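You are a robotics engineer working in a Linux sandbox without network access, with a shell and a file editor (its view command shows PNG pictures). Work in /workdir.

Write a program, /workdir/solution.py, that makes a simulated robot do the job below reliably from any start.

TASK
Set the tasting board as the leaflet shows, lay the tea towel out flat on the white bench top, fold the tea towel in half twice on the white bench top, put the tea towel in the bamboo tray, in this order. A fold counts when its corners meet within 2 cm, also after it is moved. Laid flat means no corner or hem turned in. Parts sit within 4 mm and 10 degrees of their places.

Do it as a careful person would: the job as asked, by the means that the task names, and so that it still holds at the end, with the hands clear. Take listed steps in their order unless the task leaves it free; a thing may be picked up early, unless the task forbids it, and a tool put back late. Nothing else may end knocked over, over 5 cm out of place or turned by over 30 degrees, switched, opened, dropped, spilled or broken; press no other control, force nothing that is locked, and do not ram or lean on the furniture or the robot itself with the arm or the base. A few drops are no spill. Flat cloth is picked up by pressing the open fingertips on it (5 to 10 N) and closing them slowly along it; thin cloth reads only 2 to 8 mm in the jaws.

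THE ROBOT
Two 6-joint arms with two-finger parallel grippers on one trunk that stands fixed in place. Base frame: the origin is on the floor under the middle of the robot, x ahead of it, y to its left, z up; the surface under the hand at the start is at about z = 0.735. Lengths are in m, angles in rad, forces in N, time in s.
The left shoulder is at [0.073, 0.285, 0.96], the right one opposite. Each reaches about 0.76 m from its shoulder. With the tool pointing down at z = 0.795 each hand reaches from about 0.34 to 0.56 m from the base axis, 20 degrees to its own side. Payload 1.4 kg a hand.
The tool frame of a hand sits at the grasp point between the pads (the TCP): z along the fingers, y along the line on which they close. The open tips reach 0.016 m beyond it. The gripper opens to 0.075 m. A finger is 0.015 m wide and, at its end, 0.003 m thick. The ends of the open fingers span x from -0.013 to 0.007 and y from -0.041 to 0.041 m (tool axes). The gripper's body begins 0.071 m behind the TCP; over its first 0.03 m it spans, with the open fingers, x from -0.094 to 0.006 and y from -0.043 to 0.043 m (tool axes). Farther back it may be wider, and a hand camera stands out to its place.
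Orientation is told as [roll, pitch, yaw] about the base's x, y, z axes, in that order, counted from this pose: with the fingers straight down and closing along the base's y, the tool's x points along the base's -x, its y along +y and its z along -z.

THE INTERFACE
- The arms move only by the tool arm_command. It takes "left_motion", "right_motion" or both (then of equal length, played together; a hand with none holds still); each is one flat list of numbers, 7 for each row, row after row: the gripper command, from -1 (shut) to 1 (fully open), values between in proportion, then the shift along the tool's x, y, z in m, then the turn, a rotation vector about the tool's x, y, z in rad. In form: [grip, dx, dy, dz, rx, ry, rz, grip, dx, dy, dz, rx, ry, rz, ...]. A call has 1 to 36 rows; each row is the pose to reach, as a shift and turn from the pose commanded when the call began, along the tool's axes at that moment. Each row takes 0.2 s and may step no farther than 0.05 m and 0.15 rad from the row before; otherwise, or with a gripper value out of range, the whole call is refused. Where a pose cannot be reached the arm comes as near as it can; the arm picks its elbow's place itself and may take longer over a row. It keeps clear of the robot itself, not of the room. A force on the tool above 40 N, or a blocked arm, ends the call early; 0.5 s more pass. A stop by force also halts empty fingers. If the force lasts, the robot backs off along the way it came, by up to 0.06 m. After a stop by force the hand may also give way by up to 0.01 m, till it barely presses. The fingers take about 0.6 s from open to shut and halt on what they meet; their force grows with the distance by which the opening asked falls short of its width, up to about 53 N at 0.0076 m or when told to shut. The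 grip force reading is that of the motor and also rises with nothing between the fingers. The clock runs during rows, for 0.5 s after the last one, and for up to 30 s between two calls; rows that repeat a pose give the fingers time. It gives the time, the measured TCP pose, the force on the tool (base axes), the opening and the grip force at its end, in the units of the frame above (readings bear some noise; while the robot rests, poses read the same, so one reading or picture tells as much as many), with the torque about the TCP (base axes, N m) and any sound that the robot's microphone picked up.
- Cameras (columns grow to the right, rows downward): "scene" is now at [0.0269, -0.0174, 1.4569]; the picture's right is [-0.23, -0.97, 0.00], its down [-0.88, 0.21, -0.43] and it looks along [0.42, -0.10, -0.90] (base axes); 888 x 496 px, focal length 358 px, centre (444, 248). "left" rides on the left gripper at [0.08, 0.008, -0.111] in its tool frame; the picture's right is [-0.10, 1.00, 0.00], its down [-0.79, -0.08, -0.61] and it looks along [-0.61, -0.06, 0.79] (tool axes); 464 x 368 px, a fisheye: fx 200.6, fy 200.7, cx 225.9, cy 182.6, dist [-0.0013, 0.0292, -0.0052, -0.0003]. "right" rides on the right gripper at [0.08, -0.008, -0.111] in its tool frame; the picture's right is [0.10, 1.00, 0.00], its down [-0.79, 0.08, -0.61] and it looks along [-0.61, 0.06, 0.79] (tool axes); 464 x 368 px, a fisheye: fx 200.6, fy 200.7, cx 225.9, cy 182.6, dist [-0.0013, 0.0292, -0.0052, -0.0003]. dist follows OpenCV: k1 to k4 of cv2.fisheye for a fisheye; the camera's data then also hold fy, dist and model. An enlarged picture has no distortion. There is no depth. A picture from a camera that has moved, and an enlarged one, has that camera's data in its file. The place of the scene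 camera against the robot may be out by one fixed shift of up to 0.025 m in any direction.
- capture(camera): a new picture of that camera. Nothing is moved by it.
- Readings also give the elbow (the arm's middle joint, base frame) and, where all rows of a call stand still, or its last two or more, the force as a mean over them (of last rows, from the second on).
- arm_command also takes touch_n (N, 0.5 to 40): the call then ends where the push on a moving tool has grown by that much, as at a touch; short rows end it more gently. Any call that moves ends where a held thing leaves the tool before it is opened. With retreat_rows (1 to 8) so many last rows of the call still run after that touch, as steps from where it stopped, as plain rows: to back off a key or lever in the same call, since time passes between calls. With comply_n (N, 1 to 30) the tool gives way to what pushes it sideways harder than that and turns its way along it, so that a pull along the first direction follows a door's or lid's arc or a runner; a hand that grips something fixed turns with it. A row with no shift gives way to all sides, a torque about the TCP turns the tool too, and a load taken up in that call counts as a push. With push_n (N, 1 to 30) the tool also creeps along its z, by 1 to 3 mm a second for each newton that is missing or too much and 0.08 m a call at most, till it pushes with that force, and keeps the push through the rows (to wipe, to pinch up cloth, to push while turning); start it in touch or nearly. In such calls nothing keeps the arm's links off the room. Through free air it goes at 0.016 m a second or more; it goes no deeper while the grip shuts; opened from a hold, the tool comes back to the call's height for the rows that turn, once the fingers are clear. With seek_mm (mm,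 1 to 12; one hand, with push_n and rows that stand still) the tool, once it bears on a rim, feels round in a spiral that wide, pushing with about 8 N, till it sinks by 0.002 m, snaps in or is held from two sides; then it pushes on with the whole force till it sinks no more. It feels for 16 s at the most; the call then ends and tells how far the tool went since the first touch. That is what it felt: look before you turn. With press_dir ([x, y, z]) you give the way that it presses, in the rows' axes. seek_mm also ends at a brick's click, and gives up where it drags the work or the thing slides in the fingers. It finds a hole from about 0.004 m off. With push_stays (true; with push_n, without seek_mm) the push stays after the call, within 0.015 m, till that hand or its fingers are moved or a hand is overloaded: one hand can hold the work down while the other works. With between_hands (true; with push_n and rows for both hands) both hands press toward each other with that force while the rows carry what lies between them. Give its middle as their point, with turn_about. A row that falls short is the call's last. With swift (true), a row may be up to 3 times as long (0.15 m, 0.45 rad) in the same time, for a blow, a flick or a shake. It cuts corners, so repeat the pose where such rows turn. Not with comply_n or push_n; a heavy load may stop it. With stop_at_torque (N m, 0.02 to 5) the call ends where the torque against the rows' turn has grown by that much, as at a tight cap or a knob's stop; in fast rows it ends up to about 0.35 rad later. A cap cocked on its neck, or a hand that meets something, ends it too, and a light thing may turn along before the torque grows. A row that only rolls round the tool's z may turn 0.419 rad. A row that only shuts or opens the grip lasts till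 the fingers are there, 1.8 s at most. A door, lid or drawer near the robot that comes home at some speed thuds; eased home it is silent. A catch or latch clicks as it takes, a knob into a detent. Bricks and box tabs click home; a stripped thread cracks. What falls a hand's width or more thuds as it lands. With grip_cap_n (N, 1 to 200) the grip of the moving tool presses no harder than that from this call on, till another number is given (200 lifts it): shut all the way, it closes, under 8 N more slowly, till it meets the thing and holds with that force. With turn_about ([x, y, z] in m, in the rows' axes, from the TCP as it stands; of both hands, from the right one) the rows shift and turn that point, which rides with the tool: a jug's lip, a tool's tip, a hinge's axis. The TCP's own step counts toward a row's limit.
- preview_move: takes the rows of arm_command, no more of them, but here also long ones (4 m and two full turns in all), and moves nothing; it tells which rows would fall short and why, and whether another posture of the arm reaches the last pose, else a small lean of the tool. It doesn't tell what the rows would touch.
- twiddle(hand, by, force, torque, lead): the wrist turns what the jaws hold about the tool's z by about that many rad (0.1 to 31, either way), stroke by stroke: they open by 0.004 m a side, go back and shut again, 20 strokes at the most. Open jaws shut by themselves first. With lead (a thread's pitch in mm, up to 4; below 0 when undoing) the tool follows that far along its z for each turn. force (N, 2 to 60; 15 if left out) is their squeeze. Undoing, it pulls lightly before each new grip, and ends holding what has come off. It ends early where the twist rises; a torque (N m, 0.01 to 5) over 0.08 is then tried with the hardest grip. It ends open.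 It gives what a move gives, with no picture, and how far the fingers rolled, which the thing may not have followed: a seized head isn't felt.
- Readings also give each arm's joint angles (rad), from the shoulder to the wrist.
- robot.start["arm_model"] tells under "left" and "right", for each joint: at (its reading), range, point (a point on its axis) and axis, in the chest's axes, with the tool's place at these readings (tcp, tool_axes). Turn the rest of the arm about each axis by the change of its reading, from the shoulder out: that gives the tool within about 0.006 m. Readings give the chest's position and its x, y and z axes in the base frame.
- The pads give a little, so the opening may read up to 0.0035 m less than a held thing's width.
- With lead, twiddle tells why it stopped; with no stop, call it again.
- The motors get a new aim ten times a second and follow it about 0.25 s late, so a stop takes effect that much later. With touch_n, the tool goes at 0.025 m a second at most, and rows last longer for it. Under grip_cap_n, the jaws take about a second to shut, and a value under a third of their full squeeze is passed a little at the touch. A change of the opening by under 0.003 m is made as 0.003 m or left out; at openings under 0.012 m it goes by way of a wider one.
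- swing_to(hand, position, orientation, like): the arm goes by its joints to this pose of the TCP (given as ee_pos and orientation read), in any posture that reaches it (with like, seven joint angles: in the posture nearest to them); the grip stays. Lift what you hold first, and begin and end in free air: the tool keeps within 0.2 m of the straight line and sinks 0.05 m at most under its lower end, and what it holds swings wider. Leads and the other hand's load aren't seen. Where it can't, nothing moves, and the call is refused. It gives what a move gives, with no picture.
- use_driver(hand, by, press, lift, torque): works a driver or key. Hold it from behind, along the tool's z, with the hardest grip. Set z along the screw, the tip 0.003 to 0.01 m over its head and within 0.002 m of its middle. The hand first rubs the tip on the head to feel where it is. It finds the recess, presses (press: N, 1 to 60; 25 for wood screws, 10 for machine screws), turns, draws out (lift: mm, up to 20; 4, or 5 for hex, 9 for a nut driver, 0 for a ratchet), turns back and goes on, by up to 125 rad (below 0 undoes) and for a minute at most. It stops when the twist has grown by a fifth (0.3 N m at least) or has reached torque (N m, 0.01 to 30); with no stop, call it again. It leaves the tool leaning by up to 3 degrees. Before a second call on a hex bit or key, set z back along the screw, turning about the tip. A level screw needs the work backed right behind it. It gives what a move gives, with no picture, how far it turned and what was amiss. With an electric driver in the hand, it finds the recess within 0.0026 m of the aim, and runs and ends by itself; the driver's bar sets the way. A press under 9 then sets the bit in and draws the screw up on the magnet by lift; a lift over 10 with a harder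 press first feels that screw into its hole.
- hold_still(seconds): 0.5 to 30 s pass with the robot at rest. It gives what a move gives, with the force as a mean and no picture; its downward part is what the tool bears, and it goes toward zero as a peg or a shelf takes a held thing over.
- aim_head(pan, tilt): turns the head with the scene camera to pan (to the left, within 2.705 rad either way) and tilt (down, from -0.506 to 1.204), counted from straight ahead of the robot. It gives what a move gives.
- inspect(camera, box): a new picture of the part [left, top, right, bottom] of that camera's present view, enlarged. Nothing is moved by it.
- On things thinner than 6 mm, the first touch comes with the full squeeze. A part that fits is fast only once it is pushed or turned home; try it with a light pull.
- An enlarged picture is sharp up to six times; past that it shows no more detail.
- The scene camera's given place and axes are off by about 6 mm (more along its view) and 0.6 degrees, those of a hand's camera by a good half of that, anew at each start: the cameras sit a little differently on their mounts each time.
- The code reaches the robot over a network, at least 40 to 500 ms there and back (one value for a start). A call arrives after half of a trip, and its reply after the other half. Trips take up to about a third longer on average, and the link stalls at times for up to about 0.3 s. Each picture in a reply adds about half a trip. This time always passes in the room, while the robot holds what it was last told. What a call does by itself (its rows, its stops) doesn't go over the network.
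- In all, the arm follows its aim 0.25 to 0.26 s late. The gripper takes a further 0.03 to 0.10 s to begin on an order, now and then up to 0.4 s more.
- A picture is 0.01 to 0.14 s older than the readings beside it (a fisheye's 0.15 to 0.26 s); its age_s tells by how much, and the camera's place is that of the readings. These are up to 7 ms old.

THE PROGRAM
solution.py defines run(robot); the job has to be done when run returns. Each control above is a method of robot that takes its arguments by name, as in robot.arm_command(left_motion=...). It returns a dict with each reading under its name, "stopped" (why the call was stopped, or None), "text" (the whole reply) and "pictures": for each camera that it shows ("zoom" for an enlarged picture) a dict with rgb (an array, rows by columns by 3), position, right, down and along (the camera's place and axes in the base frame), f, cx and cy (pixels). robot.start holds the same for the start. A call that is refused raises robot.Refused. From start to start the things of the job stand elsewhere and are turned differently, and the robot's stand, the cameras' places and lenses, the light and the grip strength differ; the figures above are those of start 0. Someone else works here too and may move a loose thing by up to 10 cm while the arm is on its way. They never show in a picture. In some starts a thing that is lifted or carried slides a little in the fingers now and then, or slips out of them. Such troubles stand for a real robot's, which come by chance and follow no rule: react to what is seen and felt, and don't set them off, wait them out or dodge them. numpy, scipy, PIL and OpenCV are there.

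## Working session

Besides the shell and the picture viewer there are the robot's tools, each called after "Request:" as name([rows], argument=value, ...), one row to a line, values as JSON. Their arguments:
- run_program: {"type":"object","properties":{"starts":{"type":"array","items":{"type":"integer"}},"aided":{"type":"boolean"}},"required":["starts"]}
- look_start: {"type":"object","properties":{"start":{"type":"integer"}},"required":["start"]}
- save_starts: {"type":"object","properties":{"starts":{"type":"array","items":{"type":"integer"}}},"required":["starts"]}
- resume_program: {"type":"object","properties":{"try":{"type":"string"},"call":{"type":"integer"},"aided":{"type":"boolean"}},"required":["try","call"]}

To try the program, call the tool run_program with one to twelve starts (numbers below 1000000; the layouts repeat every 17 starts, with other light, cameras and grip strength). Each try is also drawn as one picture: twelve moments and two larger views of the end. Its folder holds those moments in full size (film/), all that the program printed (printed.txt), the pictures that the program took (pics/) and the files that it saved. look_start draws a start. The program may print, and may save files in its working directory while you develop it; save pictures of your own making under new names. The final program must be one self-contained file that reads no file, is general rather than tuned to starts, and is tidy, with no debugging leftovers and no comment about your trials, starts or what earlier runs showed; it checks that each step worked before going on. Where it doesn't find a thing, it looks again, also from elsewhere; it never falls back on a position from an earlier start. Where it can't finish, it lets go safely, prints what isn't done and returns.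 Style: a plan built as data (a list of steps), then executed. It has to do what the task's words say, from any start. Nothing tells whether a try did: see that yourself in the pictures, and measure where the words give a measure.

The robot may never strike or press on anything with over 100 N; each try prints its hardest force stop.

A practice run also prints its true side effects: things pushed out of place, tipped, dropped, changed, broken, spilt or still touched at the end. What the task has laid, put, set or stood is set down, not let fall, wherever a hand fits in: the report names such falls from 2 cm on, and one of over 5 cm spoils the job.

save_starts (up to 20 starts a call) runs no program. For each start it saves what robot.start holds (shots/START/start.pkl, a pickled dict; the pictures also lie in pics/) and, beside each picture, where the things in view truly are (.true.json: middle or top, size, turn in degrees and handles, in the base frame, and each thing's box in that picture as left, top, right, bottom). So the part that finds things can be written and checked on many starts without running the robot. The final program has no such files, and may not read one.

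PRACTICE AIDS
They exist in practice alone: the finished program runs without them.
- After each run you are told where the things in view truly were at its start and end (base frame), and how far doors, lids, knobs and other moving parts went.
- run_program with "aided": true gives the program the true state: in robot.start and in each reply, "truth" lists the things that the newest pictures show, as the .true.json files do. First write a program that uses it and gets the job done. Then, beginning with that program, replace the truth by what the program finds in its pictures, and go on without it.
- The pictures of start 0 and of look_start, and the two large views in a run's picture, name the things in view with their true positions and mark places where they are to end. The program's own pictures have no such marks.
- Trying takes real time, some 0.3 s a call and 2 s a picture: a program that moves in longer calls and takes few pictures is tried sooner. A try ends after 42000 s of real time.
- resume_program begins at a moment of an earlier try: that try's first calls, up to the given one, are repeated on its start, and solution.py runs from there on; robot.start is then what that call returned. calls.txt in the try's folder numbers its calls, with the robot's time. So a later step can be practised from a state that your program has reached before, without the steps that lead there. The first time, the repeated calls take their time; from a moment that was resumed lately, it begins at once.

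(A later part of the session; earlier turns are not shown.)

```bash
cd /workdir; cat src/j_towel.py src/z_plan.py
```

```text
# ---------------------------------------------------------------- spreading, folding and putting away the towel

SQUARE = np.array([[-1, -1], [1, -1], [1, 1], [-1, 1]])  # near right, far right, far left, near left
HEM = 0.008  # how far inside the towel's edge the fingertips stand


def look_at_towel(job, layers=1):
    view = job.survey()
    points = cloth_points(view, job.bench)
    close = job.rig.zoom("scene", view, np.concatenate([points + 0.03 * way for way in (*np.eye(3), *-np.eye(3))]))
    dbg("TRUE", "look")
    return Cloth(close, points, BENCH_Z + 0.001 * layers)


def border_of(corners):
    return np.concatenate([np.linspace(a, b, 6, endpoint=False) for a, b in zip(corners, np.roll(corners, -1, 0))])


def choose_place(job):
    """The pose for the flat towel that has the most room round it and its corners in easy reach."""
    room, half = Room(job.blocks()), TOWEL_SIDE / 2
    rim = border_of(SQUARE * half)
    run_up = np.linspace([half + 0.07, -half], [half + 0.07, half], 6)

    def cost(place):
        border, corners = place(lifted(rim, 0.0)), place(lifted(SQUARE * half, 0.0))
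        reach = norm((corners - [shoulder(hand) for hand in ("right", "right", "left", "left")])[:, :2])
        shortfalls = [0.08 - room.distance(border).min(), 0.04 - room.distance(place(lifted(run_up, 0.0))).min(),
                      0.06 + beyond_edge(job.bench, BENCH_HALF, corners).max(), 0.3 - corners[:, 0].min(),
                      reach.max() - 0.52, 0.1 * abs(place.yaw)]
        return np.maximum(shortfalls, 0) ** 2 @ [1.5, 0.5, 2, 1, 1, 1]

    return min((upright([x, y, BENCH_Z], yaw) for x in np.arange(0.36, 0.52, 0.01) for y in np.arange(-0.2, 0.4, 0.015)
                for yaw in np.arange(-4, 5) * 0.1), key=cost)


def corner_nips(cloth, point, along_edge, along_side):
    """The nips with the outer finger in a corner, from the directions of the edge to be held and of the other one."""
    outer, nips = cloth.inset(point, V["inset"]), []
    side, opening = np.sign(cross(along_edge, along_side)), V["opening"]
    for angle in np.arange(-1, 8) * np.pi / 12 + 0.05:
        inward = heading(bearing(along_edge) + side * angle)
        if cloth.depth_at(outer + np.outer([0.5, 1], opening * inward)).min() > 0.6 * V["inset"]:
            nips.append(Nip(outer + opening / 2 * inward, -inward, opening, 0.9 * abs(angle - V["angle"])))
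    return nips


def pair_worth(cloth, a, b):
    """How likely two corners, b next along the outline from a, are the ends of one hem."""
    apart = norm(a.point - b.point)
    length = min(apart / TOWEL_SIDE, 1.0) if apart < 1.12 * TOWEL_SIDE else 0.3
    return (a.trust + 0.1) * (b.trust + 0.1) * length / (1 + min(cloth.bow(a, b) / 0.04, 1.5))


def choose_corners(job, cloth, doubt):
    """Pinches at the two corners that promise to open the towel most; doubt mixes the choice up."""
    corners = [corner._replace(trust=corner.trust * math.exp(doubt * job.chance.normal())) for corner in cloth.corners()]
    pairs = sorted(itertools.permutations(corners, 2), key=lambda pair: -pair_worth(cloth, *pair))
    best = (0.0, None)
    for a, b in pairs[:14]:
        worth = pair_worth(cloth, a, b)
        if worth < best[0]:
            break
        nips = [corner_nips(cloth, a.point, a.ahead, a.back), corner_nips(cloth, b.point, b.back, b.ahead)]
        for hands, edge in ((("left", "right"), a.point - b.point), (("right", "left"), b.point - a.point)):
            turn = abs(wrap(bearing(edge) - np.pi / 2))
            pinches = plan_pinches(job, dict(zip(hands, nips))) if turn < 1.75 else None
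            merit = worth * np.clip(ease_of(pinches) + 0.5 - 0.25 * turn, 0.05, 1.0)
            if pinches and merit > best[0] and can_pinch(job, pinches):
                best = (merit, pinches, a.trust, b.trust)
    if best[1] is None:
        raise Trouble("no two corners of the towel are in reach")
    dbg("pair", best[0], *best[2:], *[(h, p.nip.spot.round(3).tolist(), round(tool_yaw(p.tool), 2), round(p.ease, 2)) for h, p in best[1].items()])
    return best[1]


def held_edge(points):
    """The middle between the hands' points, and the way from the right one to the left one."""
    return (points["left"] + points["right"]) / 2, (points["left"] - points["right"])[:2]


def side_by_side(middles, edge):
    return {hand: [middle + side / 2 * at(edge, 0) for middle in middles] for hand, side in SIDES.items()}


def lift_by_edge(job, pinches, high, turn):
    """Lifts the held edge till its middle is at a point, turning it on the way; gives the hands' axes there."""
    middle, edge = held_edge({hand: tips_of(job.rig.pose(hand)) for hand in SIDES})
    ways = {hand: [] for hand in SIDES}
    for share, rise in ((0.05, 0.25), (0.25, 0.6), (0.6, 0.9), (1.0, 1.0)):
        spin, point = rot(UP * turn * share), middle + (high - middle) * [share, share, rise]
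        step = along(job, side_by_side([point], spin @ at(edge, 0)), {hand: spin @ pinches[hand].tool.R for hand in SIDES})
        ways = {hand: way + step[hand] for hand, way in ways.items()}
    haul(job, ways)
    return {hand: way[-1].R for hand, way in ways.items()}


def hang_and_lay(job, cloth, pinches):
    """Lifts the towel by two corners, stretches it between them and trails it down onto its place."""
    rig, place = job.rig, job.place
    pinch(job, cloth, pinches, 7.0, 0.004, inward=V["sweep"], reach=0.08)
    middle, edge = held_edge({hand: tips_of(rig.pose(hand)) for hand in SIDES})
    way = place.R[:, 0] * np.sign(cross(edge, cloth.middle - middle[:2]))
    turn = wrap(bearing(place.R[:, 1]) - bearing(edge))
    high = at(place.p, BENCH_Z + 1.08 * TOWEL_SIDE)
    axes, apart = lift_by_edge(job, pinches, high, turn), norm(edge)
    for wanted in np.arange(apart + 0.012, 1.4 * TOWEL_SIDE, 0.02):
        haul(job, along(job, side_by_side([high], wanted * place.R[:, 1]), axes), pace=0.01)
        apart = norm(tips_of(rig.pose("left")) - tips_of(rig.pose("right")))
        dbg("stretch", wanted, apart, rig.width("left"), rig.width("right"))
        if wanted - apart > 0.012:
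            break
    dbg("TRUE", "hung")
    outward = {hand: (rot(UP * turn) @ at(pinches[hand].nip.way, 0))[:2] for hand in SIDES}
    ahead = V["inset"] + V["opening"] * np.clip(np.mean([out @ way[:2] for out in outward.values()]), 0, 1)
    axes = {hand: rot(UP * turn) @ tool_axes(tool_yaw(pinches[hand].tool), 0.1) for hand in SIDES}
    goal = place.p + way * (TOWEL_SIDE / 2 - ahead) + V["height"] * UP
    apart = max(apart - 0.003, 0.16)
    ways = along(job, side_by_side(trail(goal, way, TOWEL_SIDE - ahead, V["drag"]), apart * place.R[:, 1]), axes)
    dbg("lay", way, np.degrees(turn), [[round(float(rig.slack(h, p)), 1) for p in w] for h, w in ways.items()])
    haul(job, {hand: way[:1] for hand, way in ways.items()})
    rig.grip(SIDES, 0.0, rows=3)
    haul(job, {hand: way[1:] for hand, way in ways.items()}, pace=0.025)
    dbg("TRUE", "laid")
    smooth_out(job, outward, V["opening"], V["opening"] / 2 + V["stroke"])


def lies_flat(cloth):
    quad = cloth.quad()
    sides, diagonals = sides_of(quad), norm(quad[:2] - quad[2:])
    dbg("flat?", cloth.area, sides, diagonals, cloth.misses(quad))
    return (np.all(np.abs(sides - TOWEL_SIDE) < 0.03) and np.ptp(sides) < 0.018 and np.ptp(diagonals) < 0.025
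            and cloth.misses(quad).max() < V["miss"] and cloth.area > 0.96 * sides[:2].prod())


def spread(job):
    """Lays the towel out flat."""
    job.survey()
    for hand in SIDES:
        tune(job, hand)
    for attempt in range(12):
        cloth = look_at_towel(job)
        job.place = choose_place(job)
        if next_round(lies_flat(cloth)):
            job.folds = []
            return
        hang_and_lay(job, cloth, choose_corners(job, cloth, 0.1 * min(attempt, 4)))
    raise Trouble("the towel doesn't come out flat")


def crease_pinches(job, ends, opening):
    """Pinches at both ends of a line across the towel, closing across that line."""
    line = unit(ends[1] - ends[0])
    nips = [[Nip(end + side * HEM * line, across(line), opening, 0.0)] for end, side in zip(ends, (1, -1))]
    return max((plan_pinches(job, dict(zip(hands, nips))) for hands in itertools.permutations(SIDES)), key=ease_of)


def plan_lay(job, pinches, ends, length, next_ease):
    """Where to trail the doubled towel down: the middle of its crease, the turn, and the way that the crease goes."""
    room, solid = Room(job.blocks(tray_open=True)), Room(job.blocks())
    start, tall = at(np.mean(ends, 0), BENCH_Z), V["fold_opening"] / 2
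    options = []
    for turn, side, dx, dy in itertools.product(np.arange(-6, 7) * np.pi / 12, (1, -1), (-0.09, -0.06, -0.03, 0), (-0.06, -0.03, 0, 0.03, 0.06)):
        line = rot(UP * turn) @ at(ends[1] - ends[0], 0)
        way, middle = side * at(across(unit(line)), 0), job.place.p + [dx, dy, 0]
        goal = middle + way * length / 2
        corners = np.array([goal - back * way + end * line / 2 for back, end in ((0, -1), (0, 1), (length + 0.04, 1), (length + 0.04, -1))])
        cost = 40 * max(0.04 - solid.distance(border_of(corners)).min(), 0) + 0.1 * abs(turn) + norm(goal - start)
        cost += 40 * max(0.03 + beyond_edge(job.bench, BENCH_HALF, corners).max(), 0)
        options.append((cost, turn, goal - tall * way, way, line, middle))
    best = (6.0, None)
    for cost, turn, goal, way, line, middle in sorted(options, key=lambda option: option[0]):
        spin = rot(UP * turn)
        for point in trail(goal, way, length - tall, V["fold_drag"])[::-5]:
            poses = {}
            for hand, each in pinches.items():
                tips = point + spin @ at(each.nip.spot - start[:2], 0)
                strain, poses[hand] = holding_at(job, room, hand, tips, spin @ each.tool.R, 2 * (best[0] - cost))
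                cost += strain / 2
            if not all(poses.values()) or len(poses) > 1 and arms_gap(poses, HOLDING_BALLS) < 0:
                break
        else:
            cost += 2 * (1 - next_ease(middle[:2], way[:2], unit(line[:2])))
            best = min(best, (cost, (goal, turn, way)), key=lambda option: option[0])
    if best[1] is None:
        raise Trouble("there is no room in reach for folding the towel")
    dbg("lay plan", best[0], best[1][0], np.degrees(best[1][1]), best[1][2])
    return best[1]


def move_held(job, pinches, start, stages):
    """Moves the held towel so that the point start on it goes through stages of a point and a turn."""
    ways = {hand: [] for hand in pinches}
    for point, turn in stages:
        spin = rot(UP * turn)
        step = along(job, {hand: [point + spin @ at(each.nip.spot - start[:2], 0)] for hand, each in pinches.items()},
                     {hand: spin @ each.tool.R for hand, each in pinches.items()})
        ways = {hand: way + step[hand] for hand, way in ways.items()}
    haul(job, ways, pace=0.02)


def lift_and_trail(job, pinches, start, points, turn):
    """Lifts the towel clear, takes it to the first of these points and trails it through the others."""
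    top = at(start, points[0][2])
    move_held(job, pinches, start, [(at(start, z), 0.0) for z in np.linspace(BENCH_Z + 0.04, top[2], 3)])
    dbg("TRUE", "hung")
    for hand in pinches:
        dbg("pic", job.hand_view(hand) and 0)
    move_held(job, pinches, start, [(top + share * (points[0] - top), share * turn) for share in (0.25, 0.5, 0.75, 1.0)])
    job.rig.grip(pinches, 0.0, rows=3)
    move_held(job, pinches, start, [(point, turn) for point in points[1:]])
    dbg("TRUE", "laid")
    for hand in pinches:
        dbg("pic", job.hand_view(hand) and 0)


def fold_by_crease(job, cloth, pinches, ends, layers, next_ease):
    """Lifts the towel by the line of its crease, so that the halves hang together, and trails them down."""
    length, tall = TOWEL_SIDE / 2, V["fold_opening"] / 2
    goal, turn, way = plan_lay(job, pinches, ends, length, next_ease)
    pinch(job, cloth, pinches, 0.2, layers)
    lift_and_trail(job, pinches, np.mean(ends, 0), trail(goal + V["fold_height"] * UP, way, length - tall, V["fold_drag"]), turn)
    release(job, {hand: (tall + V["fold_slide"]) * way for hand in pinches}, 0.024)
    job.folds = [(rot(UP * turn) @ at(fold, 0))[:2] for fold in job.folds] + [-way[:2]]


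def midlines(quad):
    """The two lines that halve a rectangle, the shorter first."""
    middles = (quad + np.roll(quad, -1, 0)) / 2
    return sorted((middles[0::2], middles[1::2]), key=lambda ends: norm(ends[0] - ends[1]))


def second_pinches(job, ends, loose):
    if V["share"] is None:
        return crease_pinches(job, ends, V["second_opening"])
    line = unit(ends[1] - ends[0])
    spot = np.mean(ends, 0) + (V["share"] - 0.5) * norm(ends[1] - ends[0]) * line * np.sign(line @ loose)
    return max((plan_pinches(job, {hand: [Nip(spot, across(line), V["second_opening"], 0.0)]}) for hand in SIDES), key=ease_of)


def fold_once(job):
    cloth = look_at_towel(job)
    job.place = job.place or choose_place(job)
    V.update(force=V["first_force"], fold_opening=V["first_opening"])
    pinches, ends = max(((crease_pinches(job, ends, V["fold_opening"]), ends) for ends in midlines(cloth.quad())), key=lambda option: ease_of(option[0]))
    if not pinches:
        raise Trouble("the towel's sides are out of reach")

    def next_ease(middle, way, line):
        return ease_of(second_pinches(job, [middle + side * TOWEL_SIDE / 4 * way for side in (1, -1)], -way))

    job.folds = []
    fold_by_crease(job, cloth, pinches, ends, 1, next_ease)
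    cloth = look_at_towel(job, 2)
    dbg("FOLD1", sides_of(cloth.quad()), sides_of(cloth.box()), cloth.misses(cloth.quad()))


def stack_pinches(job, middle, out):
    """A pinch at the middle of the folded towel's edge, closing along that edge."""
    spot = middle - V["stack_inset"] * out
    return plan_pinches(job, {"left": [Nip(spot, across(out), V["stack_opening"], 0.0)]})


def fold_again(job):
    cloth = look_at_towel(job, 2)
    V.update(force=V["second_force"], fold_opening=V["second_opening"])
    ends = midlines(cloth.quad())[0]
    pinches = second_pinches(job, ends, job.folds[0])
    if not pinches:
        raise Trouble("the towel's middle is out of reach")

    def next_ease(middle, way, line):
        return ease_of(stack_pinches(job, middle + way * TOWEL_SIDE / 4, way))

    fold_by_crease(job, cloth, pinches, ends, 2, next_ease)
    cloth = look_at_towel(job, 4)
    dbg("FOLD2", sides_of(cloth.quad()), sides_of(cloth.box()), cloth.misses(cloth.quad()))


def put_in_tray(job):
    """Takes the towel by its last crease and trails it down into the tray."""
    cloth, hand = look_at_towel(job, 4), "left"
    V.update(force=V["stack_force"])
    quad = cloth.quad()
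    middles = (quad + np.roll(quad, -1, 0)) / 2
    crease = np.argmin(middles @ job.folds[-1])
    out = -across(unit(quad[(crease + 1) % 4] - quad[crease]))
    pinches = stack_pinches(job, middles[crease], out)
    if not pinches:
        raise Trouble("the folded towel is out of reach")
    start, room, options = pinches[hand].nip.spot, Room(job.blocks(tray_open=True)), []
    length = (start - middles[crease - 2]) @ out
    for quarter in range(4):
        way = heading(job.tray.yaw + quarter * np.pi / 2)
        turn = wrap(bearing(way) - bearing(out))
        goal = at(job.tray.p[:2] + (start - quad.mean(0)) @ out * way, TRAY_FLOOR_Z + 0.006)
        points, R = trail(goal, way, length, V["stack_drag"]), rot(UP * turn) @ pinches[hand].tool.R
        points[0][2] += 0.025
        strain = sum(holding_at(job, room, hand, point, R)[0] for point in points[::5])
        options.append((strain + 0.3 * abs(turn), points, turn, way))
    _, points, turn, way = min(options, key=lambda option: option[0])
    pinch(job, cloth, pinches, 0.15, 4)
    lift_and_trail(job, pinches, start, points, turn)
    if V["stack_smooth"]:
        rig = job.rig
        rig.move({hand: [rig.pose(hand).shifted(UP * (TRAY_FLOOR_Z + 0.004 - tips_of(rig.pose(hand))[2]))]}, pace=0.005, force=-4 * UP)
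        sweep(rig, {hand: np.zeros(2)}, V["stack_opening"], 4)
        lift_off(job, pinches)
    else:
        release(job, {hand: np.zeros(2)}, V["stack_opening"])
    look_at_towel(job, 4)


def put_cloth_down(job, hands):
    """Lowers whatever these hands still hold of the towel onto the bench, and lets it go."""
    rig = job.rig
    holding = [hand for hand in hands if rig.width(hand) > 0.35 * LAYER and rig.pose(hand).p[2] > BENCH_Z + 0.05]
    if len(holding) == 1:
        empty = OTHER[holding[0]]
        rig.grip([empty], 0.036)
        rig.move({empty: way_round(rig, empty, rig.pose(empty), parked(empty))})
    if holding:
        tips = {hand: tips_of(rig.pose(hand)) for hand in holding}
        middle = sum(tips.values()) / len(tips)
        over = at(job.place.p + 0.07 * job.place.R[:, 0], max(middle[2], BENCH_Z + 0.1))
        down = at(job.place.p - 0.1 * job.place.R[:, 0], BENCH_Z + 0.025)
        points = {hand: [p + at(tip - middle, 0) for p in (over, (over + down) / 2, down)] for hand, tip in tips.items()}
        rig.move(along(job, points, {hand: tool_axes(tool_yaw(rig.pose(hand)), 0.1) for hand in holding}))
    release(job, {hand: np.zeros(2) for hand in holding or hands}, 0.036)
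# ---------------------------------------------------------------- the plan

def get_ready(job):
    with contextlib.suppress(Trouble, AttributeError):
        job.rig.call("aim_head", pan=0.0, tilt=1.05)
    job.survey()


def finish(job):
    job.park()


def let_go_safely(job):
    """Sets down what the hands hold and lifts them clear."""
    rig = job.rig
    shut = [hand for hand in SIDES if hand not in job.held and rig.width(hand) < 0.02]
    if job.place and shut:
        put_cloth_down(job, shut)
    for hand in SIDES:
        if hand in job.held and rig.width(hand) > job.held[hand].kind.width - 0.008:
            kind, held = job.held[hand]
            now = rig.pose(hand) @ held
            spots = [p for p in free_spots(job, kind) if rig.slack(hand, tool_for(job, hand, Pose(p, now.R))) > 0.3]
            stand_on_bench(job, hand, upright(min(spots, key=lambda p: norm(p - now.p), default=at(now.p, BENCH_Z)), now.yaw))
        job.held.pop(hand, None)
        if rig.pose(hand).p[2] < 0.885:
            rig.grip([hand], min(max(rig.width(hand) + 0.01, rig.opening[hand]), FULL_OPENING))
            rig.move({hand: job.rising(hand)})


Step = namedtuple("Step", "name action arguments tries")
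PLAN = [
    Step("look the bench over", get_ready, (), 3),
    *(Step(f"put the {seat.name} in its place", place_part, (seat,), 6) for seat in SEATS),
    Step("lay the towel out flat", spread, (), 3),
    Step("fold the towel in half", fold_once, (), 2),
    Step("fold the towel in half again", fold_again, (), 2),
    Step("put the towel in the tray", put_in_tray, (), 2),
    Step("take the hands clear", finish, (), 2),
]


def carry_out(job, step):
    for _ in range(step.tries):
        try:
            step.action(job, *step.arguments)
            return True
        except Trouble as trouble:
            print(f"{step.name}: {trouble}")
            with contextlib.suppress(Trouble):
                let_go_safely(job)
    return False


def run(robot):
    job = Job(robot)
    for number, step in enumerate(PLAN):
        dbg("STEP", step.name)
        if not carry_out(job, step):
            print("Not done:", "; ".join(left.name for left in PLAN[number:]))
            return
    print("Done.")
```

```bash
cd /workdir; cat dev/x5.py dev/x6.py dev/variants4.py dev/variants6.py dev/variants.py dev/x2.py; cat src/h_cloth.py
```

```text
import os
RUN=int(os.path.basename(os.getcwd())[:3]) if os.path.basename(os.getcwd())[:3].isdigit() else 0
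H=np.pi/2
V=dict(force=7.0,rows=12,aim=0.005,press=5.0,back=0.0,
  f1=dict(dir=np.pi,opening=0.05,tilt=0.8,end=0.005,drag=0.03,force=7.0,goal=0.39,iron=0,hang=0.025,open=0.012,out=0.045),
  f2=dict(dir=H,opening=0.055,tilt=0.8,end=0.007,drag=0.03,force=7.0,share=0.3,iron=0,hang=0.04,open=0.014,out=0.045,keep=False),
  tr=dict(high=0.05,tilt=0.8,open=0.03,end=0.007,deeper=0.0,low=0.001))
exec(open('/workdir/dev/variants4.py').read())
def report(tag):
    t=_towel()
    if t:
        C=np.array(t['own_corners']); print(tag,t.get('lies_open'),t['top_z'],(np.sort(norm(C[:,None]-C)[np.triu_indices(4,1)])*1000).round().astype(int))
def pics(job,hands):
    for hand in hands: dbg('pic',hand,job.hand_view(hand) and 0)
def go_held(job,pinches,start,stages,pace=0.02):
    """stages: point, turn, tilt vector"""
    ways={h:[] for h in pinches}
    for point,turn,tilt in stages:
        spin=rot(UP*turn)
        step=along(job,{h:[point+spin@at(e.nip.spot-start[:2],0)] for h,e in pinches.items()},{h:rot(tilt)@spin@e.tool.R for h,e in pinches.items()})
        ways={h:w+step[h] for h,w in ways.items()}
    haul(job,ways,pace=pace)
def slip_out(job,hands,u,P):
    rig=job.rig
    go={h:rig.pose(h).R[:,1]*np.clip(rig.pose(h).R[2,1]/0.2,-1,1)*P['open']/2 for h in hands}
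    push_on(rig,{h:[rig.pose(h).shifted(go[h])] for h in hands},opening=P['open'],pace=0.004)
    rig.grip(hands,P['open'],rows=3); dbg('TRUE','opened')
    push_on(rig,{h:[job.over(h,rig.pose(h).shifted(P['out']*u),rig.pose(h).p[2]+0.006,0.02)] for h in hands},pace=0.01)
    dbg('TRUE','out'); pics(job,hands)
def crease_fold(job,cloth,pinches,ends,layers,goal,turn,u,P):
    V['force']=P['force']; start=at(np.mean([e.nip.spot for e in pinches.values()],0),BENCH_Z)
    L=TOWEL_SIDE/2-P['opening']/2; axis=np.cross(UP,u); o=np.zeros(3); t=axis*P['tilt']
    pinch(job,cloth,pinches,P['force'],0.002,layers)
    top=start+UP*(L+P['hang'])
    go_held(job,pinches,start,[(start+(top-start)*k,0,o) for k in (0.3,0.65,1)]); dbg('TRUE','hung'); pics(job,pinches)
    goal=at(goal,BENCH_Z); D=P['drag']
    pts=[goal-b*u+z*UP for b,z in ((L+D+0.04,L+P['hang']),(L+D+0.02,L+0.004),(L+D-0.03,L-0.03),(0.45*L+D,0.45*L),(0.12*L+D,0.1*L+P['end']),(D*0.8,P['end']+0.002),(0,P['end']))]
    go_held(job,pinches,start,[(top+(pts[0]-top)*k,turn*k,o) for k in (0.33,0.66,1)])
    job.rig.grip(pinches,0.0,rows=3)
    go_held(job,pinches,start,[(p,turn,t*k) for p,k in zip(pts[1:],(0.1,0.3,0.75,1,1,1))],pace=0.015); dbg('TRUE','laid'); pics(job,pinches)
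    dbg('axes',*[job.rig.pose(h).R[:,2].round(2).tolist() for h in pinches])
    job.grasp={h:job.rig.pose(h) for h in pinches}
    job.folds=[(rot(UP*turn)@at(f,0))[:2] for f in job.folds]+[-u[:2]]
    if not P.get('keep'): slip_out(job,pinches,u,P)
def iron(job,hand,spots,way):
    for spot in spots:
        p=plan_pinches(job,{hand:[Nip(spot,way,0.04,0.0)]})
        if not p: continue
        tool=p[hand].tool
        if norm(job.rig.pose(hand).p-tool.p)>0.12: job.come_to({hand:tool.shifted(0.04*UP)},0.04)
        push_on(job.rig,{hand:[tool.shifted(0.04*UP),tool.shifted(0.002*UP)]},pace=0.012,force=-7*UP)
        push_on(job.rig,{hand:[tool.shifted(0.04*UP)]}); dbg('TRUE','ironed')
def fold1(job):
    P=V['f1']; cloth=look_at_towel(job); quad=cloth.quad()
    ends=max(midlines(quad),key=lambda e:abs(unit(e[1]-e[0])@across(heading(P['dir']))))
    pinches=crease_pinches(job,ends,P['opening'])
    if not pinches: raise Trouble('out of reach')
    u=across(unit(ends[1]-ends[0])); u=at(u*np.sign(u@heading(P['dir'])),0); job.folds=[]
    goal=[P['goal'],np.mean(ends,0)[1]+P.get('dy',0)]
    crease_fold(job,cloth,pinches,ends,1,goal,0.0,u,P); lift_off(job,pinches)
    cloth=look_at_towel(job,2); dbg('FOLD1',sides_of(cloth.quad()))
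    if P['iron']:
        report('before iron'); q=cloth.quad(); i=int(np.argmax((q+np.roll(q,-1,0))@u[:2])); a,b=q[i],q[(i+1)%4]
        iron(job,'left',[a+(b-a)*k-0.008*u[:2] for k in np.linspace(0.1,0.9,P['iron'])],unit(b-a)); look_at_towel(job,2)
def fold2(job):
    P=V['f2']; cloth=look_at_towel(job,2); quad=cloth.quad()
    if not job.folds: job.folds=[-heading(V['f1']['dir'])]
    ends=midlines(quad)[0]; line=unit(ends[1]-ends[0]); line=line*np.sign(line@job.folds[0])
    hem=max(ends,key=lambda e:e@line); spot=hem-P['share']*TOWEL_SIDE/2*line
    pinches=plan_pinches(job,{'left':[Nip(spot,across(line),P['opening'],0.0)]})
    if not pinches: raise Trouble('out of reach')
    u=across(line); u=at(u*np.sign(u@heading(P['dir'])),0)
    x=job.tray.p[0]+(0.5-P['share'])*TOWEL_SIDE/2*line[0]
    goal=[x,job.tray.p[1]-TRAY_HALF[1]-0.125]; job.side=(0.5-P['share'])*TOWEL_SIDE/2*line
    crease_fold(job,cloth,pinches,ends,2,goal,0.0,u,P); job.pinches=pinches
    dbg('pic','scene',job.rig.zoom('scene',job.rig.look('scene'),at(goal,BENCH_Z)-0.05*u+0.14*np.concatenate([np.eye(3),-np.eye(3)])) and 0); dbg('TRUE','look2')
def tray(job):
    P=V['tr']; rig=job.rig; hand='left'; pose=job.grasp[hand]; u=-at(job.folds[-1],0)
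    if not V['f2']['keep']:
        side=pose.R[:,1]*np.sign(pose.R[2,1]); low=pose.shifted(UP*(BENCH_Z+P['low']-tips_of(pose)[2])+P['deeper']*-u); wide=low.shifted(side*P['open']/2)
        push_on(rig,{hand:[wide.shifted(0.04*u+0.004*UP),wide.shifted(0.035*u),wide.shifted(-0.005*u)]},opening=None,pace=0.01) if rig.grip([hand],P['open'],rows=2) is None else 0
        dbg('TRUE','round'); pics(job,[hand])
        push_on(rig,{hand:[low.shifted(0.003*UP)]},opening=0.0,pace=0.003); rig.grip([hand],0.0,rows=3); dbg('TRUE','shut'); pics(job,[hand])
    pinches=job.pinches; start=at(pinches[hand].nip.spot,BENCH_Z); now=tips_of(rig.pose(hand)); t=np.cross(UP,u)*P['tilt']
    way=max((at(heading(job.tray.yaw+k*H),0) for k in range(4)),key=lambda w:w@u); turn=wrap(bearing(way)-bearing(u)); t2=rot(UP*turn)@t
    goal=at(job.tray.p[:2]+job.side,TRAY_FLOOR_Z+P['end'])+way*(TOWEL_SIDE/4-V['f2']['opening']/2+0.004)
    rim=at(goal-0.17*way,BENCH_Z+P['high'])
    go_held(job,pinches,start,[(now+(rim-now)*[0.4,0.4,0.7],turn/2,(t+t2)/2),(rim,turn,t2),(rim+0.09*way,turn,t2)],pace=0.012); dbg('TRUE','rim'); pics(job,[hand])
    go_held(job,pinches,start,[(goal-0.03*way+0.015*UP,turn,t2),(goal,turn,t2)],pace=0.012); dbg('TRUE','laid'); pics(job,[hand])
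    slip_out(job,pinches,unit(way+0.6*UP),dict(V['f2'],out=0.0)); push_on(rig,{hand:[rig.pose(hand).shifted(0.02*way+0.012*UP),rig.pose(hand).shifted(0.035*way+0.04*UP)]},pace=0.01)
    lift_off(job,pinches); look_at_towel(job,4)
def main(robot):
    job=Job(robot); dbg('V',RUN,V); print('run',RUN,VARIANT)
    job.survey()
    for hand in V.get('hands',SIDES):
        for _ in range(2):
            with contextlib.suppress(Trouble): tune(job,hand)
    job.place=choose_place(job)
    for action in [globals()[n] for n in V.get('steps',('fold1','fold2','tray'))]:
        dbg('STEP',action.__name__)
        ok=carry_out(job,Step(action.__name__,action,(),1)); report(action.__name__)
        if not ok: break
V.update(inset=0.010,opening=0.048,angle=0,sweep=1.0,drag=0.07,height=0.004,stroke=0.008,back=0.004,miss=0.008)
def nearest_hand(spot): return min(SIDES,key=lambda h:norm(spot-shoulder(h)[:2]))
def ears(cloth):
    q=cloth.quad(); return [(c,unit(c-q.mean(0)),m) for c,m in zip(q,cloth.misses(q))]
def drags(job):
    rig=job.rig
    for which,forces in ((0,(1.0,3.0,10.0)),(1,(6.0,2.0,0.0))):
        cloth=look_at_towel(job); E=sorted(sorted(ears(cloth),key=lambda e:e[0][0])[:2],key=lambda e:e[0][1]); c,out,m=E[which]
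        spot=c-(m+(0.012,0.008)[which])*out; hand=nearest_hand(spot)
        p=plan_pinches(job,{hand:[Nip(spot,out,0.0,0.0)]}); dbg('ear',c,m,hand)
        press_on(job,cloth,p,forces[0],0.003,2,0.12); tool=rig.pose(hand)
        for f in forces:
            tool=rig.pose(hand).shifted(at(-0.016*out,0))
            rig.move({hand:[rig.pose(hand)]},force=-f*UP); lead=rig.aim[hand]
            rig.play({hand:[(lead.shifted(at(-0.016*out*k/6,0)),0.0) for k in range(1,7)]})
            dbg('force',f,rig.state[hand+'_contact_force']); dbg('TRUE','dragged'); pics(job,[hand])
        lift_off(job,[hand])
    look_at_towel(job)
def flip(job):
    P=V['fl']; rig,place=job.rig,job.place; cloth=look_at_towel(job); V['angle']=P['angle']
    q=cloth.quad(); i=int(np.argmax((q+np.roll(q,-1,0))[:,0])); a,b=q[i],q[(i+1)%4]
    pinches=plan_pinches(job,{'right':corner_nips(cloth,a,unit(b-a),unit(q[i-1]-a)),'left':corner_nips(cloth,b,unit(a-b),unit(q[(i+2)%4]-b))})
    pinch(job,cloth,pinches,7.0,0.005,inward=1.0,reach=0.08)
    middle,edge=held_edge({h:tips_of(rig.pose(h)) for h in SIDES}); way=-place.R[:,0]
    turn=wrap(bearing(place.R[:,1])-bearing(edge)); high=at(place.p,BENCH_Z+1.08*TOWEL_SIDE)
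    axes,apart=lift_by_edge(job,pinches,high,turn),norm(edge)
    for wanted in np.arange(apart+0.012,1.4*TOWEL_SIDE,0.02):
        haul(job,along(job,side_by_side([high],wanted*place.R[:,1]),axes),pace=0.01)
        apart=norm(tips_of(rig.pose('left'))-tips_of(rig.pose('right')))
        if wanted-apart>0.012: break
    dbg('TRUE','hung'); dbg('pic','scene',rig.zoom('scene',rig.look('scene'),at(high,0.87)+0.2*np.concatenate([np.eye(3),-np.eye(3)])) and 0)
    goal=place.p+way*(TOWEL_SIDE/2-0.05)+V['height']*UP; ways={h:[] for h in SIDES}
    for point,k in zip(trail(goal,way,TOWEL_SIDE-0.02,0.05),(0.3,0.3,0.4,0.8,1,1)):
        axes={h:rot(np.cross(UP,way)*P['tilt']*k)@rot(UP*turn)@tool_axes(tool_yaw(pinches[h].tool),0.0) for h in SIDES}
        step=along(job,side_by_side([point],(apart-0.003)*place.R[:,1]),axes); ways={h:w+step[h] for h,w in ways.items()}
    haul(job,{h:w[:1] for h,w in ways.items()}); rig.grip(SIDES,0.0,rows=3); haul(job,{h:w[1:] for h,w in ways.items()},pace=0.025)
    dbg('TRUE','laid'); dbg('axes',*[rig.pose(h).R[:,2].round(2).tolist() for h in SIDES]); pics(job,SIDES)
    release(job,{h:0.02*way for h in SIDES},0.02); look_at_towel(job)
def stroke(job,cloth,c,out,start):
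    rig=job.rig; hand=nearest_hand(c); small=0.008
    p=plan_pinches(job,{hand:[Nip(c-(start-0.035)*out,out,0.075,0.0)]})
    if not p: return dbg('no stroke')
    R=rot(np.cross(at(out,0),UP)*V['roll'])@p[hand].tool.R; spot=c-(start-small/2)*out
    press_on(job,cloth,{hand:Pinch(0,Nip(spot,out,small,0.0),tips_at(at(spot,BENCH_Z+0.001),R))},4.0,0.005,1,0.15)
    sweep(rig,{hand:(0.075-small)/2*out},0.075,10); dbg('TRUE','stroked'); pics(job,[hand]); lift_off(job,[hand])
def strokes(job):
    for _ in range(V['rounds']):
        cloth=look_at_towel(job); E=[e for e in ears(cloth) if e[2]>0.007]; dbg('ears',*[round(e[2]*1e3) for e in ears(cloth)])
        for c,out,m in E: stroke(job,cloth,c,out,min(2*m+0.02,0.085))
        if not E: break
    look_at_towel(job)
V.update(fl=dict(angle=H/2,tilt=0.15),roll=0.03,rounds=2)
exec(open('/workdir/dev/variants6.py').read())
_s=dict(steps=('fold2','tray'),hands=('left',)); _f=dict(opening=0.071,force=11,share=0.47)
VARIANTS={25:dict(f1=dict(opening=0.043),f2=_f),26:dict(f1=dict(opening=0.071),f2=dict(_f,drag=0.06)),27:dict(f1=dict(opening=0.043),f2=dict(_f,opening=0.044)),28:dict(f1=dict(opening=0.071),f2=dict(_f,drag=0.06))}
VARIANT=VARIANTS.get(RUN,{})
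for _k,_x in VARIANT.items():
    if isinstance(_x,dict): V[_k].update(_x)
    else: V[_k]=_x
VARIANT={k:x for k,x in VARIANT.items() if isinstance(x,dict)}
VARIANTS={29:dict(steps=('drags',)),31:dict(steps=('flip','strokes'))}
VARIANT=VARIANTS.get(RUN,{})
for _k,_x in VARIANT.items():
    if isinstance(_x,dict): V[_k].update(_x)
    else: V[_k]=_x
def _r(angle,opening,sweep): return dict(angle=angle,opening=opening,sweep=sweep)
ROUNDS=[_r(0,.042,1),_r(0,.052,1),_r(H/2,.042,1),_r(H/2,.052,1),_r(H/4,.048,1),_r(0,.048,0),_r(H/2,.048,0),_r(H/2,.062,1)]
VARIANTS={
 1:dict(),
 2:dict(share=0.15,first_opening=0.048,second_opening=0.06),
 3:dict(second_force=12,stack_force=12,stack_smooth=False),
 4:dict(second_opening=0.055,stack_opening=0.055,first_opening=0.065),
 5:dict(share=0.35,first_opening=0.045,stack_smooth=False),
 6:dict(share=0.6,second_force=12,stack_force=4),
 7:dict(second_force=4,stack_force=4,fold_slide=0.02),
 10:dict(share=0.45,second_opening=0.048,stack_inset=0.025),
 11:dict(second_opening=0.06,second_force=12,stack_opening=0.06,fold_height=0.01),
 13:dict(share=0.4,second_force=16,stack_force=16,fold_slide=-0.01),
 14:dict(share=0.25,first_opening=0.048,stack_inset=0.008),
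 15:dict(second_opening=0.074,stack_opening=0.074,first_opening=0.06),
}
VARIANTS={k+187:v for k,v in VARIANTS.items()}
import os
START=int(os.getcwd().rsplit('start',1)[1].split('_')[0]) if 'start' in os.getcwd() else 0
H=np.pi/2
V=dict(force=7.0,rows=12,aim=0.005,inset=0.010,opening=0.048,angle=0,sweep=1.0,drag=0.07,height=0.004,press=5.0,back=0.004,stroke=0.008,miss=0.008,
  first_opening=0.055,first_force=7.0,fold_opening=0.055,fold_drag=0.05,fold_height=0.003,fold_slide=0.005,second_opening=0.07,second_force=7.0,share=0.5,
  stack_inset=0.014,stack_opening=0.07,stack_force=7.0,stack_drag=0.025,stack_smooth=True,tea=True,least=8,most=11)
exec(open('/workdir/dev/variants.py').read())
V.update(VARIANTS.get(START,{}))
_R=dict(n=0,rng=np.random.default_rng(START))
def next_round(flat):
    n=_R['n']; _R['n']+=1
    if flat and n>=V['least'] or n>=V['most']: return True
    if ROUNDS:
        k=(START+n*3)%len(ROUNDS); V.update(ROUNDS[k]); dbg('ROUND',k,ROUNDS[k])
    return False
def main(robot):
    job=Job(robot); dbg('V',START,V)
    for step in PLAN:
        if step.action is place_part and not V['tea']: continue
        dbg('STEP',step.name)
        ok=carry_out(job,step._replace(tries=12) if step.action is spread else step._replace(tries=3) if step.tries==2 else step)
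        t=_towel()
        if t and step.action in (spread,fold_once,fold_again,put_in_tray):
            C=np.array(t['own_corners']); print(step.action.__name__,ok,t.get('lies_open'),(np.sort(norm(C[:,None]-C)[np.triu_indices(4,1)])*1000).round().astype(int))
        if not ok and step.action is not place_part: break
# ---------------------------------------------------------------- seeing the towel

TOWEL_SIDE = 0.29

# A point of the towel's outline, the directions of its two legs, and how much it looks like a corner of the hem.
Corner = namedtuple("Corner", "point back ahead trust index")


def cloth_points(view, bench):
    """The places on the bench that the towel covers in a picture by the scene camera."""
    chart = Chart(WORK_MIDDLE, 0.75, 0.004)
    mask = (chart.draw(view, is_cloth(view)) > 0.5) & (beyond_edge(bench, BENCH_HALF, chart.points) < 0.02)
    found = blobs(closed(opened(mask, 1), 3), 0.003 / chart.cell ** 2)
    if not found:
        raise Trouble("the tea towel isn't in view")
    return chart.points[found[0]]


def fit_line(points):
    """The middle of points, the direction of their line from the first to the last, and their spread about it."""
    middle = points.mean(0)
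    _, spread, axes = np.linalg.svd(points - middle, full_matrices=False)
    return middle, axes[0] * np.sign(axes[0] @ (points[-1] - points[0])), spread[1] / math.sqrt(len(points))


def cross(a, b):
    return a[..., 0] * b[..., 1] - a[..., 1] * b[..., 0]


class Cloth:
    """The towel in an enlarged picture, drawn from above. line: its outline, counterclockwise, 1 mm a step."""

    def __init__(self, view, points, z=BENCH_Z + 0.001):
        low, high = points.min(0), points.max(0)
        self.chart = chart = Chart((low + high) / 2, (high - low).max() / 2 + 0.04, 0.001, z)
        teal = chart.draw(view, np.maximum(view.teal, 0))
        self.mask = ndimage.binary_fill_holes(blobs(teal > 0.4 * np.median(teal[opened(teal > 0.05, 2)]), 100)[0])
        self.shade = np.log(chart.draw(view, view.light) + 0.02)
        self.depth = ndimage.distance_transform_edt(self.mask).astype(np.float32) * chart.cell
        self.area = self.mask.sum() * chart.cell ** 2
        self.middle = chart.points[self.mask].mean(0)[:2]
        line = ndimage.gaussian_filter1d(chart.place(outline(self.mask)), 1.2, axis=0, mode="wrap")
        if cv2.contourArea(line.astype(np.float32), True) < 0:
            line = line[::-1]
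        run = np.concatenate([[0], np.cumsum(norm(np.roll(line, -1, 0) - line))])
        steps = np.arange(0, run[-1], 0.001)
        self.line = np.stack([np.interp(steps, run[:-1], column, period=run[-1]) for column in line.T], 1)

    def inset(self, point, depth):
        """The nearest place to a point that lies so far inside the outline."""
        places = self.chart.points[np.abs(self.depth - depth) < self.chart.cell][:, :2]
        return places[np.argmin(norm(places - point))]

    def depth_at(self, points):
        return self.chart.read(self.depth, points)

    def stretch(self, first, last):
        """The outline's points from one index to another."""
        return self.line[np.arange(first, last, 1 if last > first else -1) % len(self.line)]

    def corners(self):
        """The points where the outline turns sharply outward."""
        back, ahead = (unit(np.roll(self.line, k, 0) - self.line) for k in (10, -10))
        angles = np.arctan2(cross(ahead, back), np.sum(ahead * back, 1)) % (2 * np.pi)
        sharpest = (angles == ndimage.minimum_filter1d(angles, 25, mode="wrap")) & (angles < 2.5)
        return [max((self.corner_at(index, *legs) for legs in itertools.permutations((30, 30, 12), 2)), key=lambda c: c.trust)
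                for index in np.flatnonzero(sharpest)]

    def corner_at(self, index, behind, before):
        """A hem's corner is square and sharp, has straight legs and lies flat, so that it is evenly lit."""
        a, back, bent_a = fit_line(self.stretch(index - 3, index - behind))
        b, ahead, bent_b = fit_line(self.stretch(index + 3, index + before))
        tip = self.line[index]
        angle = math.atan2(cross(ahead, back), ahead @ back)
        meeting = a + back * cross(b - a, ahead) / cross(back, ahead) if 0.3 < angle < 2.6 else tip + 0.01
        wedge = np.linspace(0.25e-3, 1e-3, 8)
        shade = self.chart.read(self.shade, tip + wedge[:, None, None] * behind * back + wedge[:, None] * before * ahead)
        flaws = np.array([(angle - np.pi / 2) / 0.2, (bent_a + bent_b) / 0.0014, norm(meeting - tip) / 0.003,
                          shade.std() / 0.06, float(behind != before)])
        return Corner(meeting if norm(meeting - tip) < 0.004 else tip, back, ahead, 1 / (1 + flaws @ flaws / 2), index)

    def bow(self, a, b):
        """How far the outline from one corner on to another strays from the straight line between them."""
        points = self.stretch(a.index, a.index + (b.index - a.index) % len(self.line))
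        return np.abs(cross(points - a.point, unit(b.point - a.point))).max()

    def edge_near(self, point, reach):
        """The outline round a point, with that point as its origin."""
        along = lifted(unit(np.roll(self.line, -3, 0) - np.roll(self.line, 3, 0)), 0.0)
        edge = Edge(lifted(self.line - point[:2], 0.0), along, np.cross(along, UP), "teal", 0.03)
        return part_of(edge, (norm(edge.points) < reach) & (np.arange(len(along)) % 3 == 0))

    def box(self):
        """The smallest rectangle round the outline: its corners, counterclockwise."""
        corners = cv2.boxPoints(cv2.minAreaRect(self.line.astype(np.float32))).astype(float)
        return corners if cv2.contourArea(corners.astype(np.float32), True) > 0 else corners[::-1]

    def quad(self):
        """The corners, counterclockwise, where the lines along the outline's four sides meet."""
        box, lines = self.box(), []
        for a, b in zip(box, np.roll(box, -1, 0)):
            share, inset = (self.line - a) @ (b - a) / norm(b - a) ** 2, cross(unit(b - a), self.line - a)
            points = self.line[(np.abs(share - 0.5) < 0.38) & (inset < 0.03)].astype(np.float32)
            fit = cv2.fitLine(points, cv2.DIST_L1, 0, 1e-5, 1e-4)[:, 0] if len(points) > 20 else [*unit(b - a), *a]
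            lines.append(np.reshape(fit, (2, 2)).astype(float))
        return np.array([p + u * cross(q - p, v) / cross(u, v) for (u, p), (v, q) in zip(np.roll(lines, 1, 0), lines)])

    def misses(self, points):
        """How far points lie from the outline."""
        return norm(np.asarray(points)[:, None] - self.line).min(1)


def sides_of(polygon):
    return norm(np.roll(polygon, -1, 0) - polygon)
```

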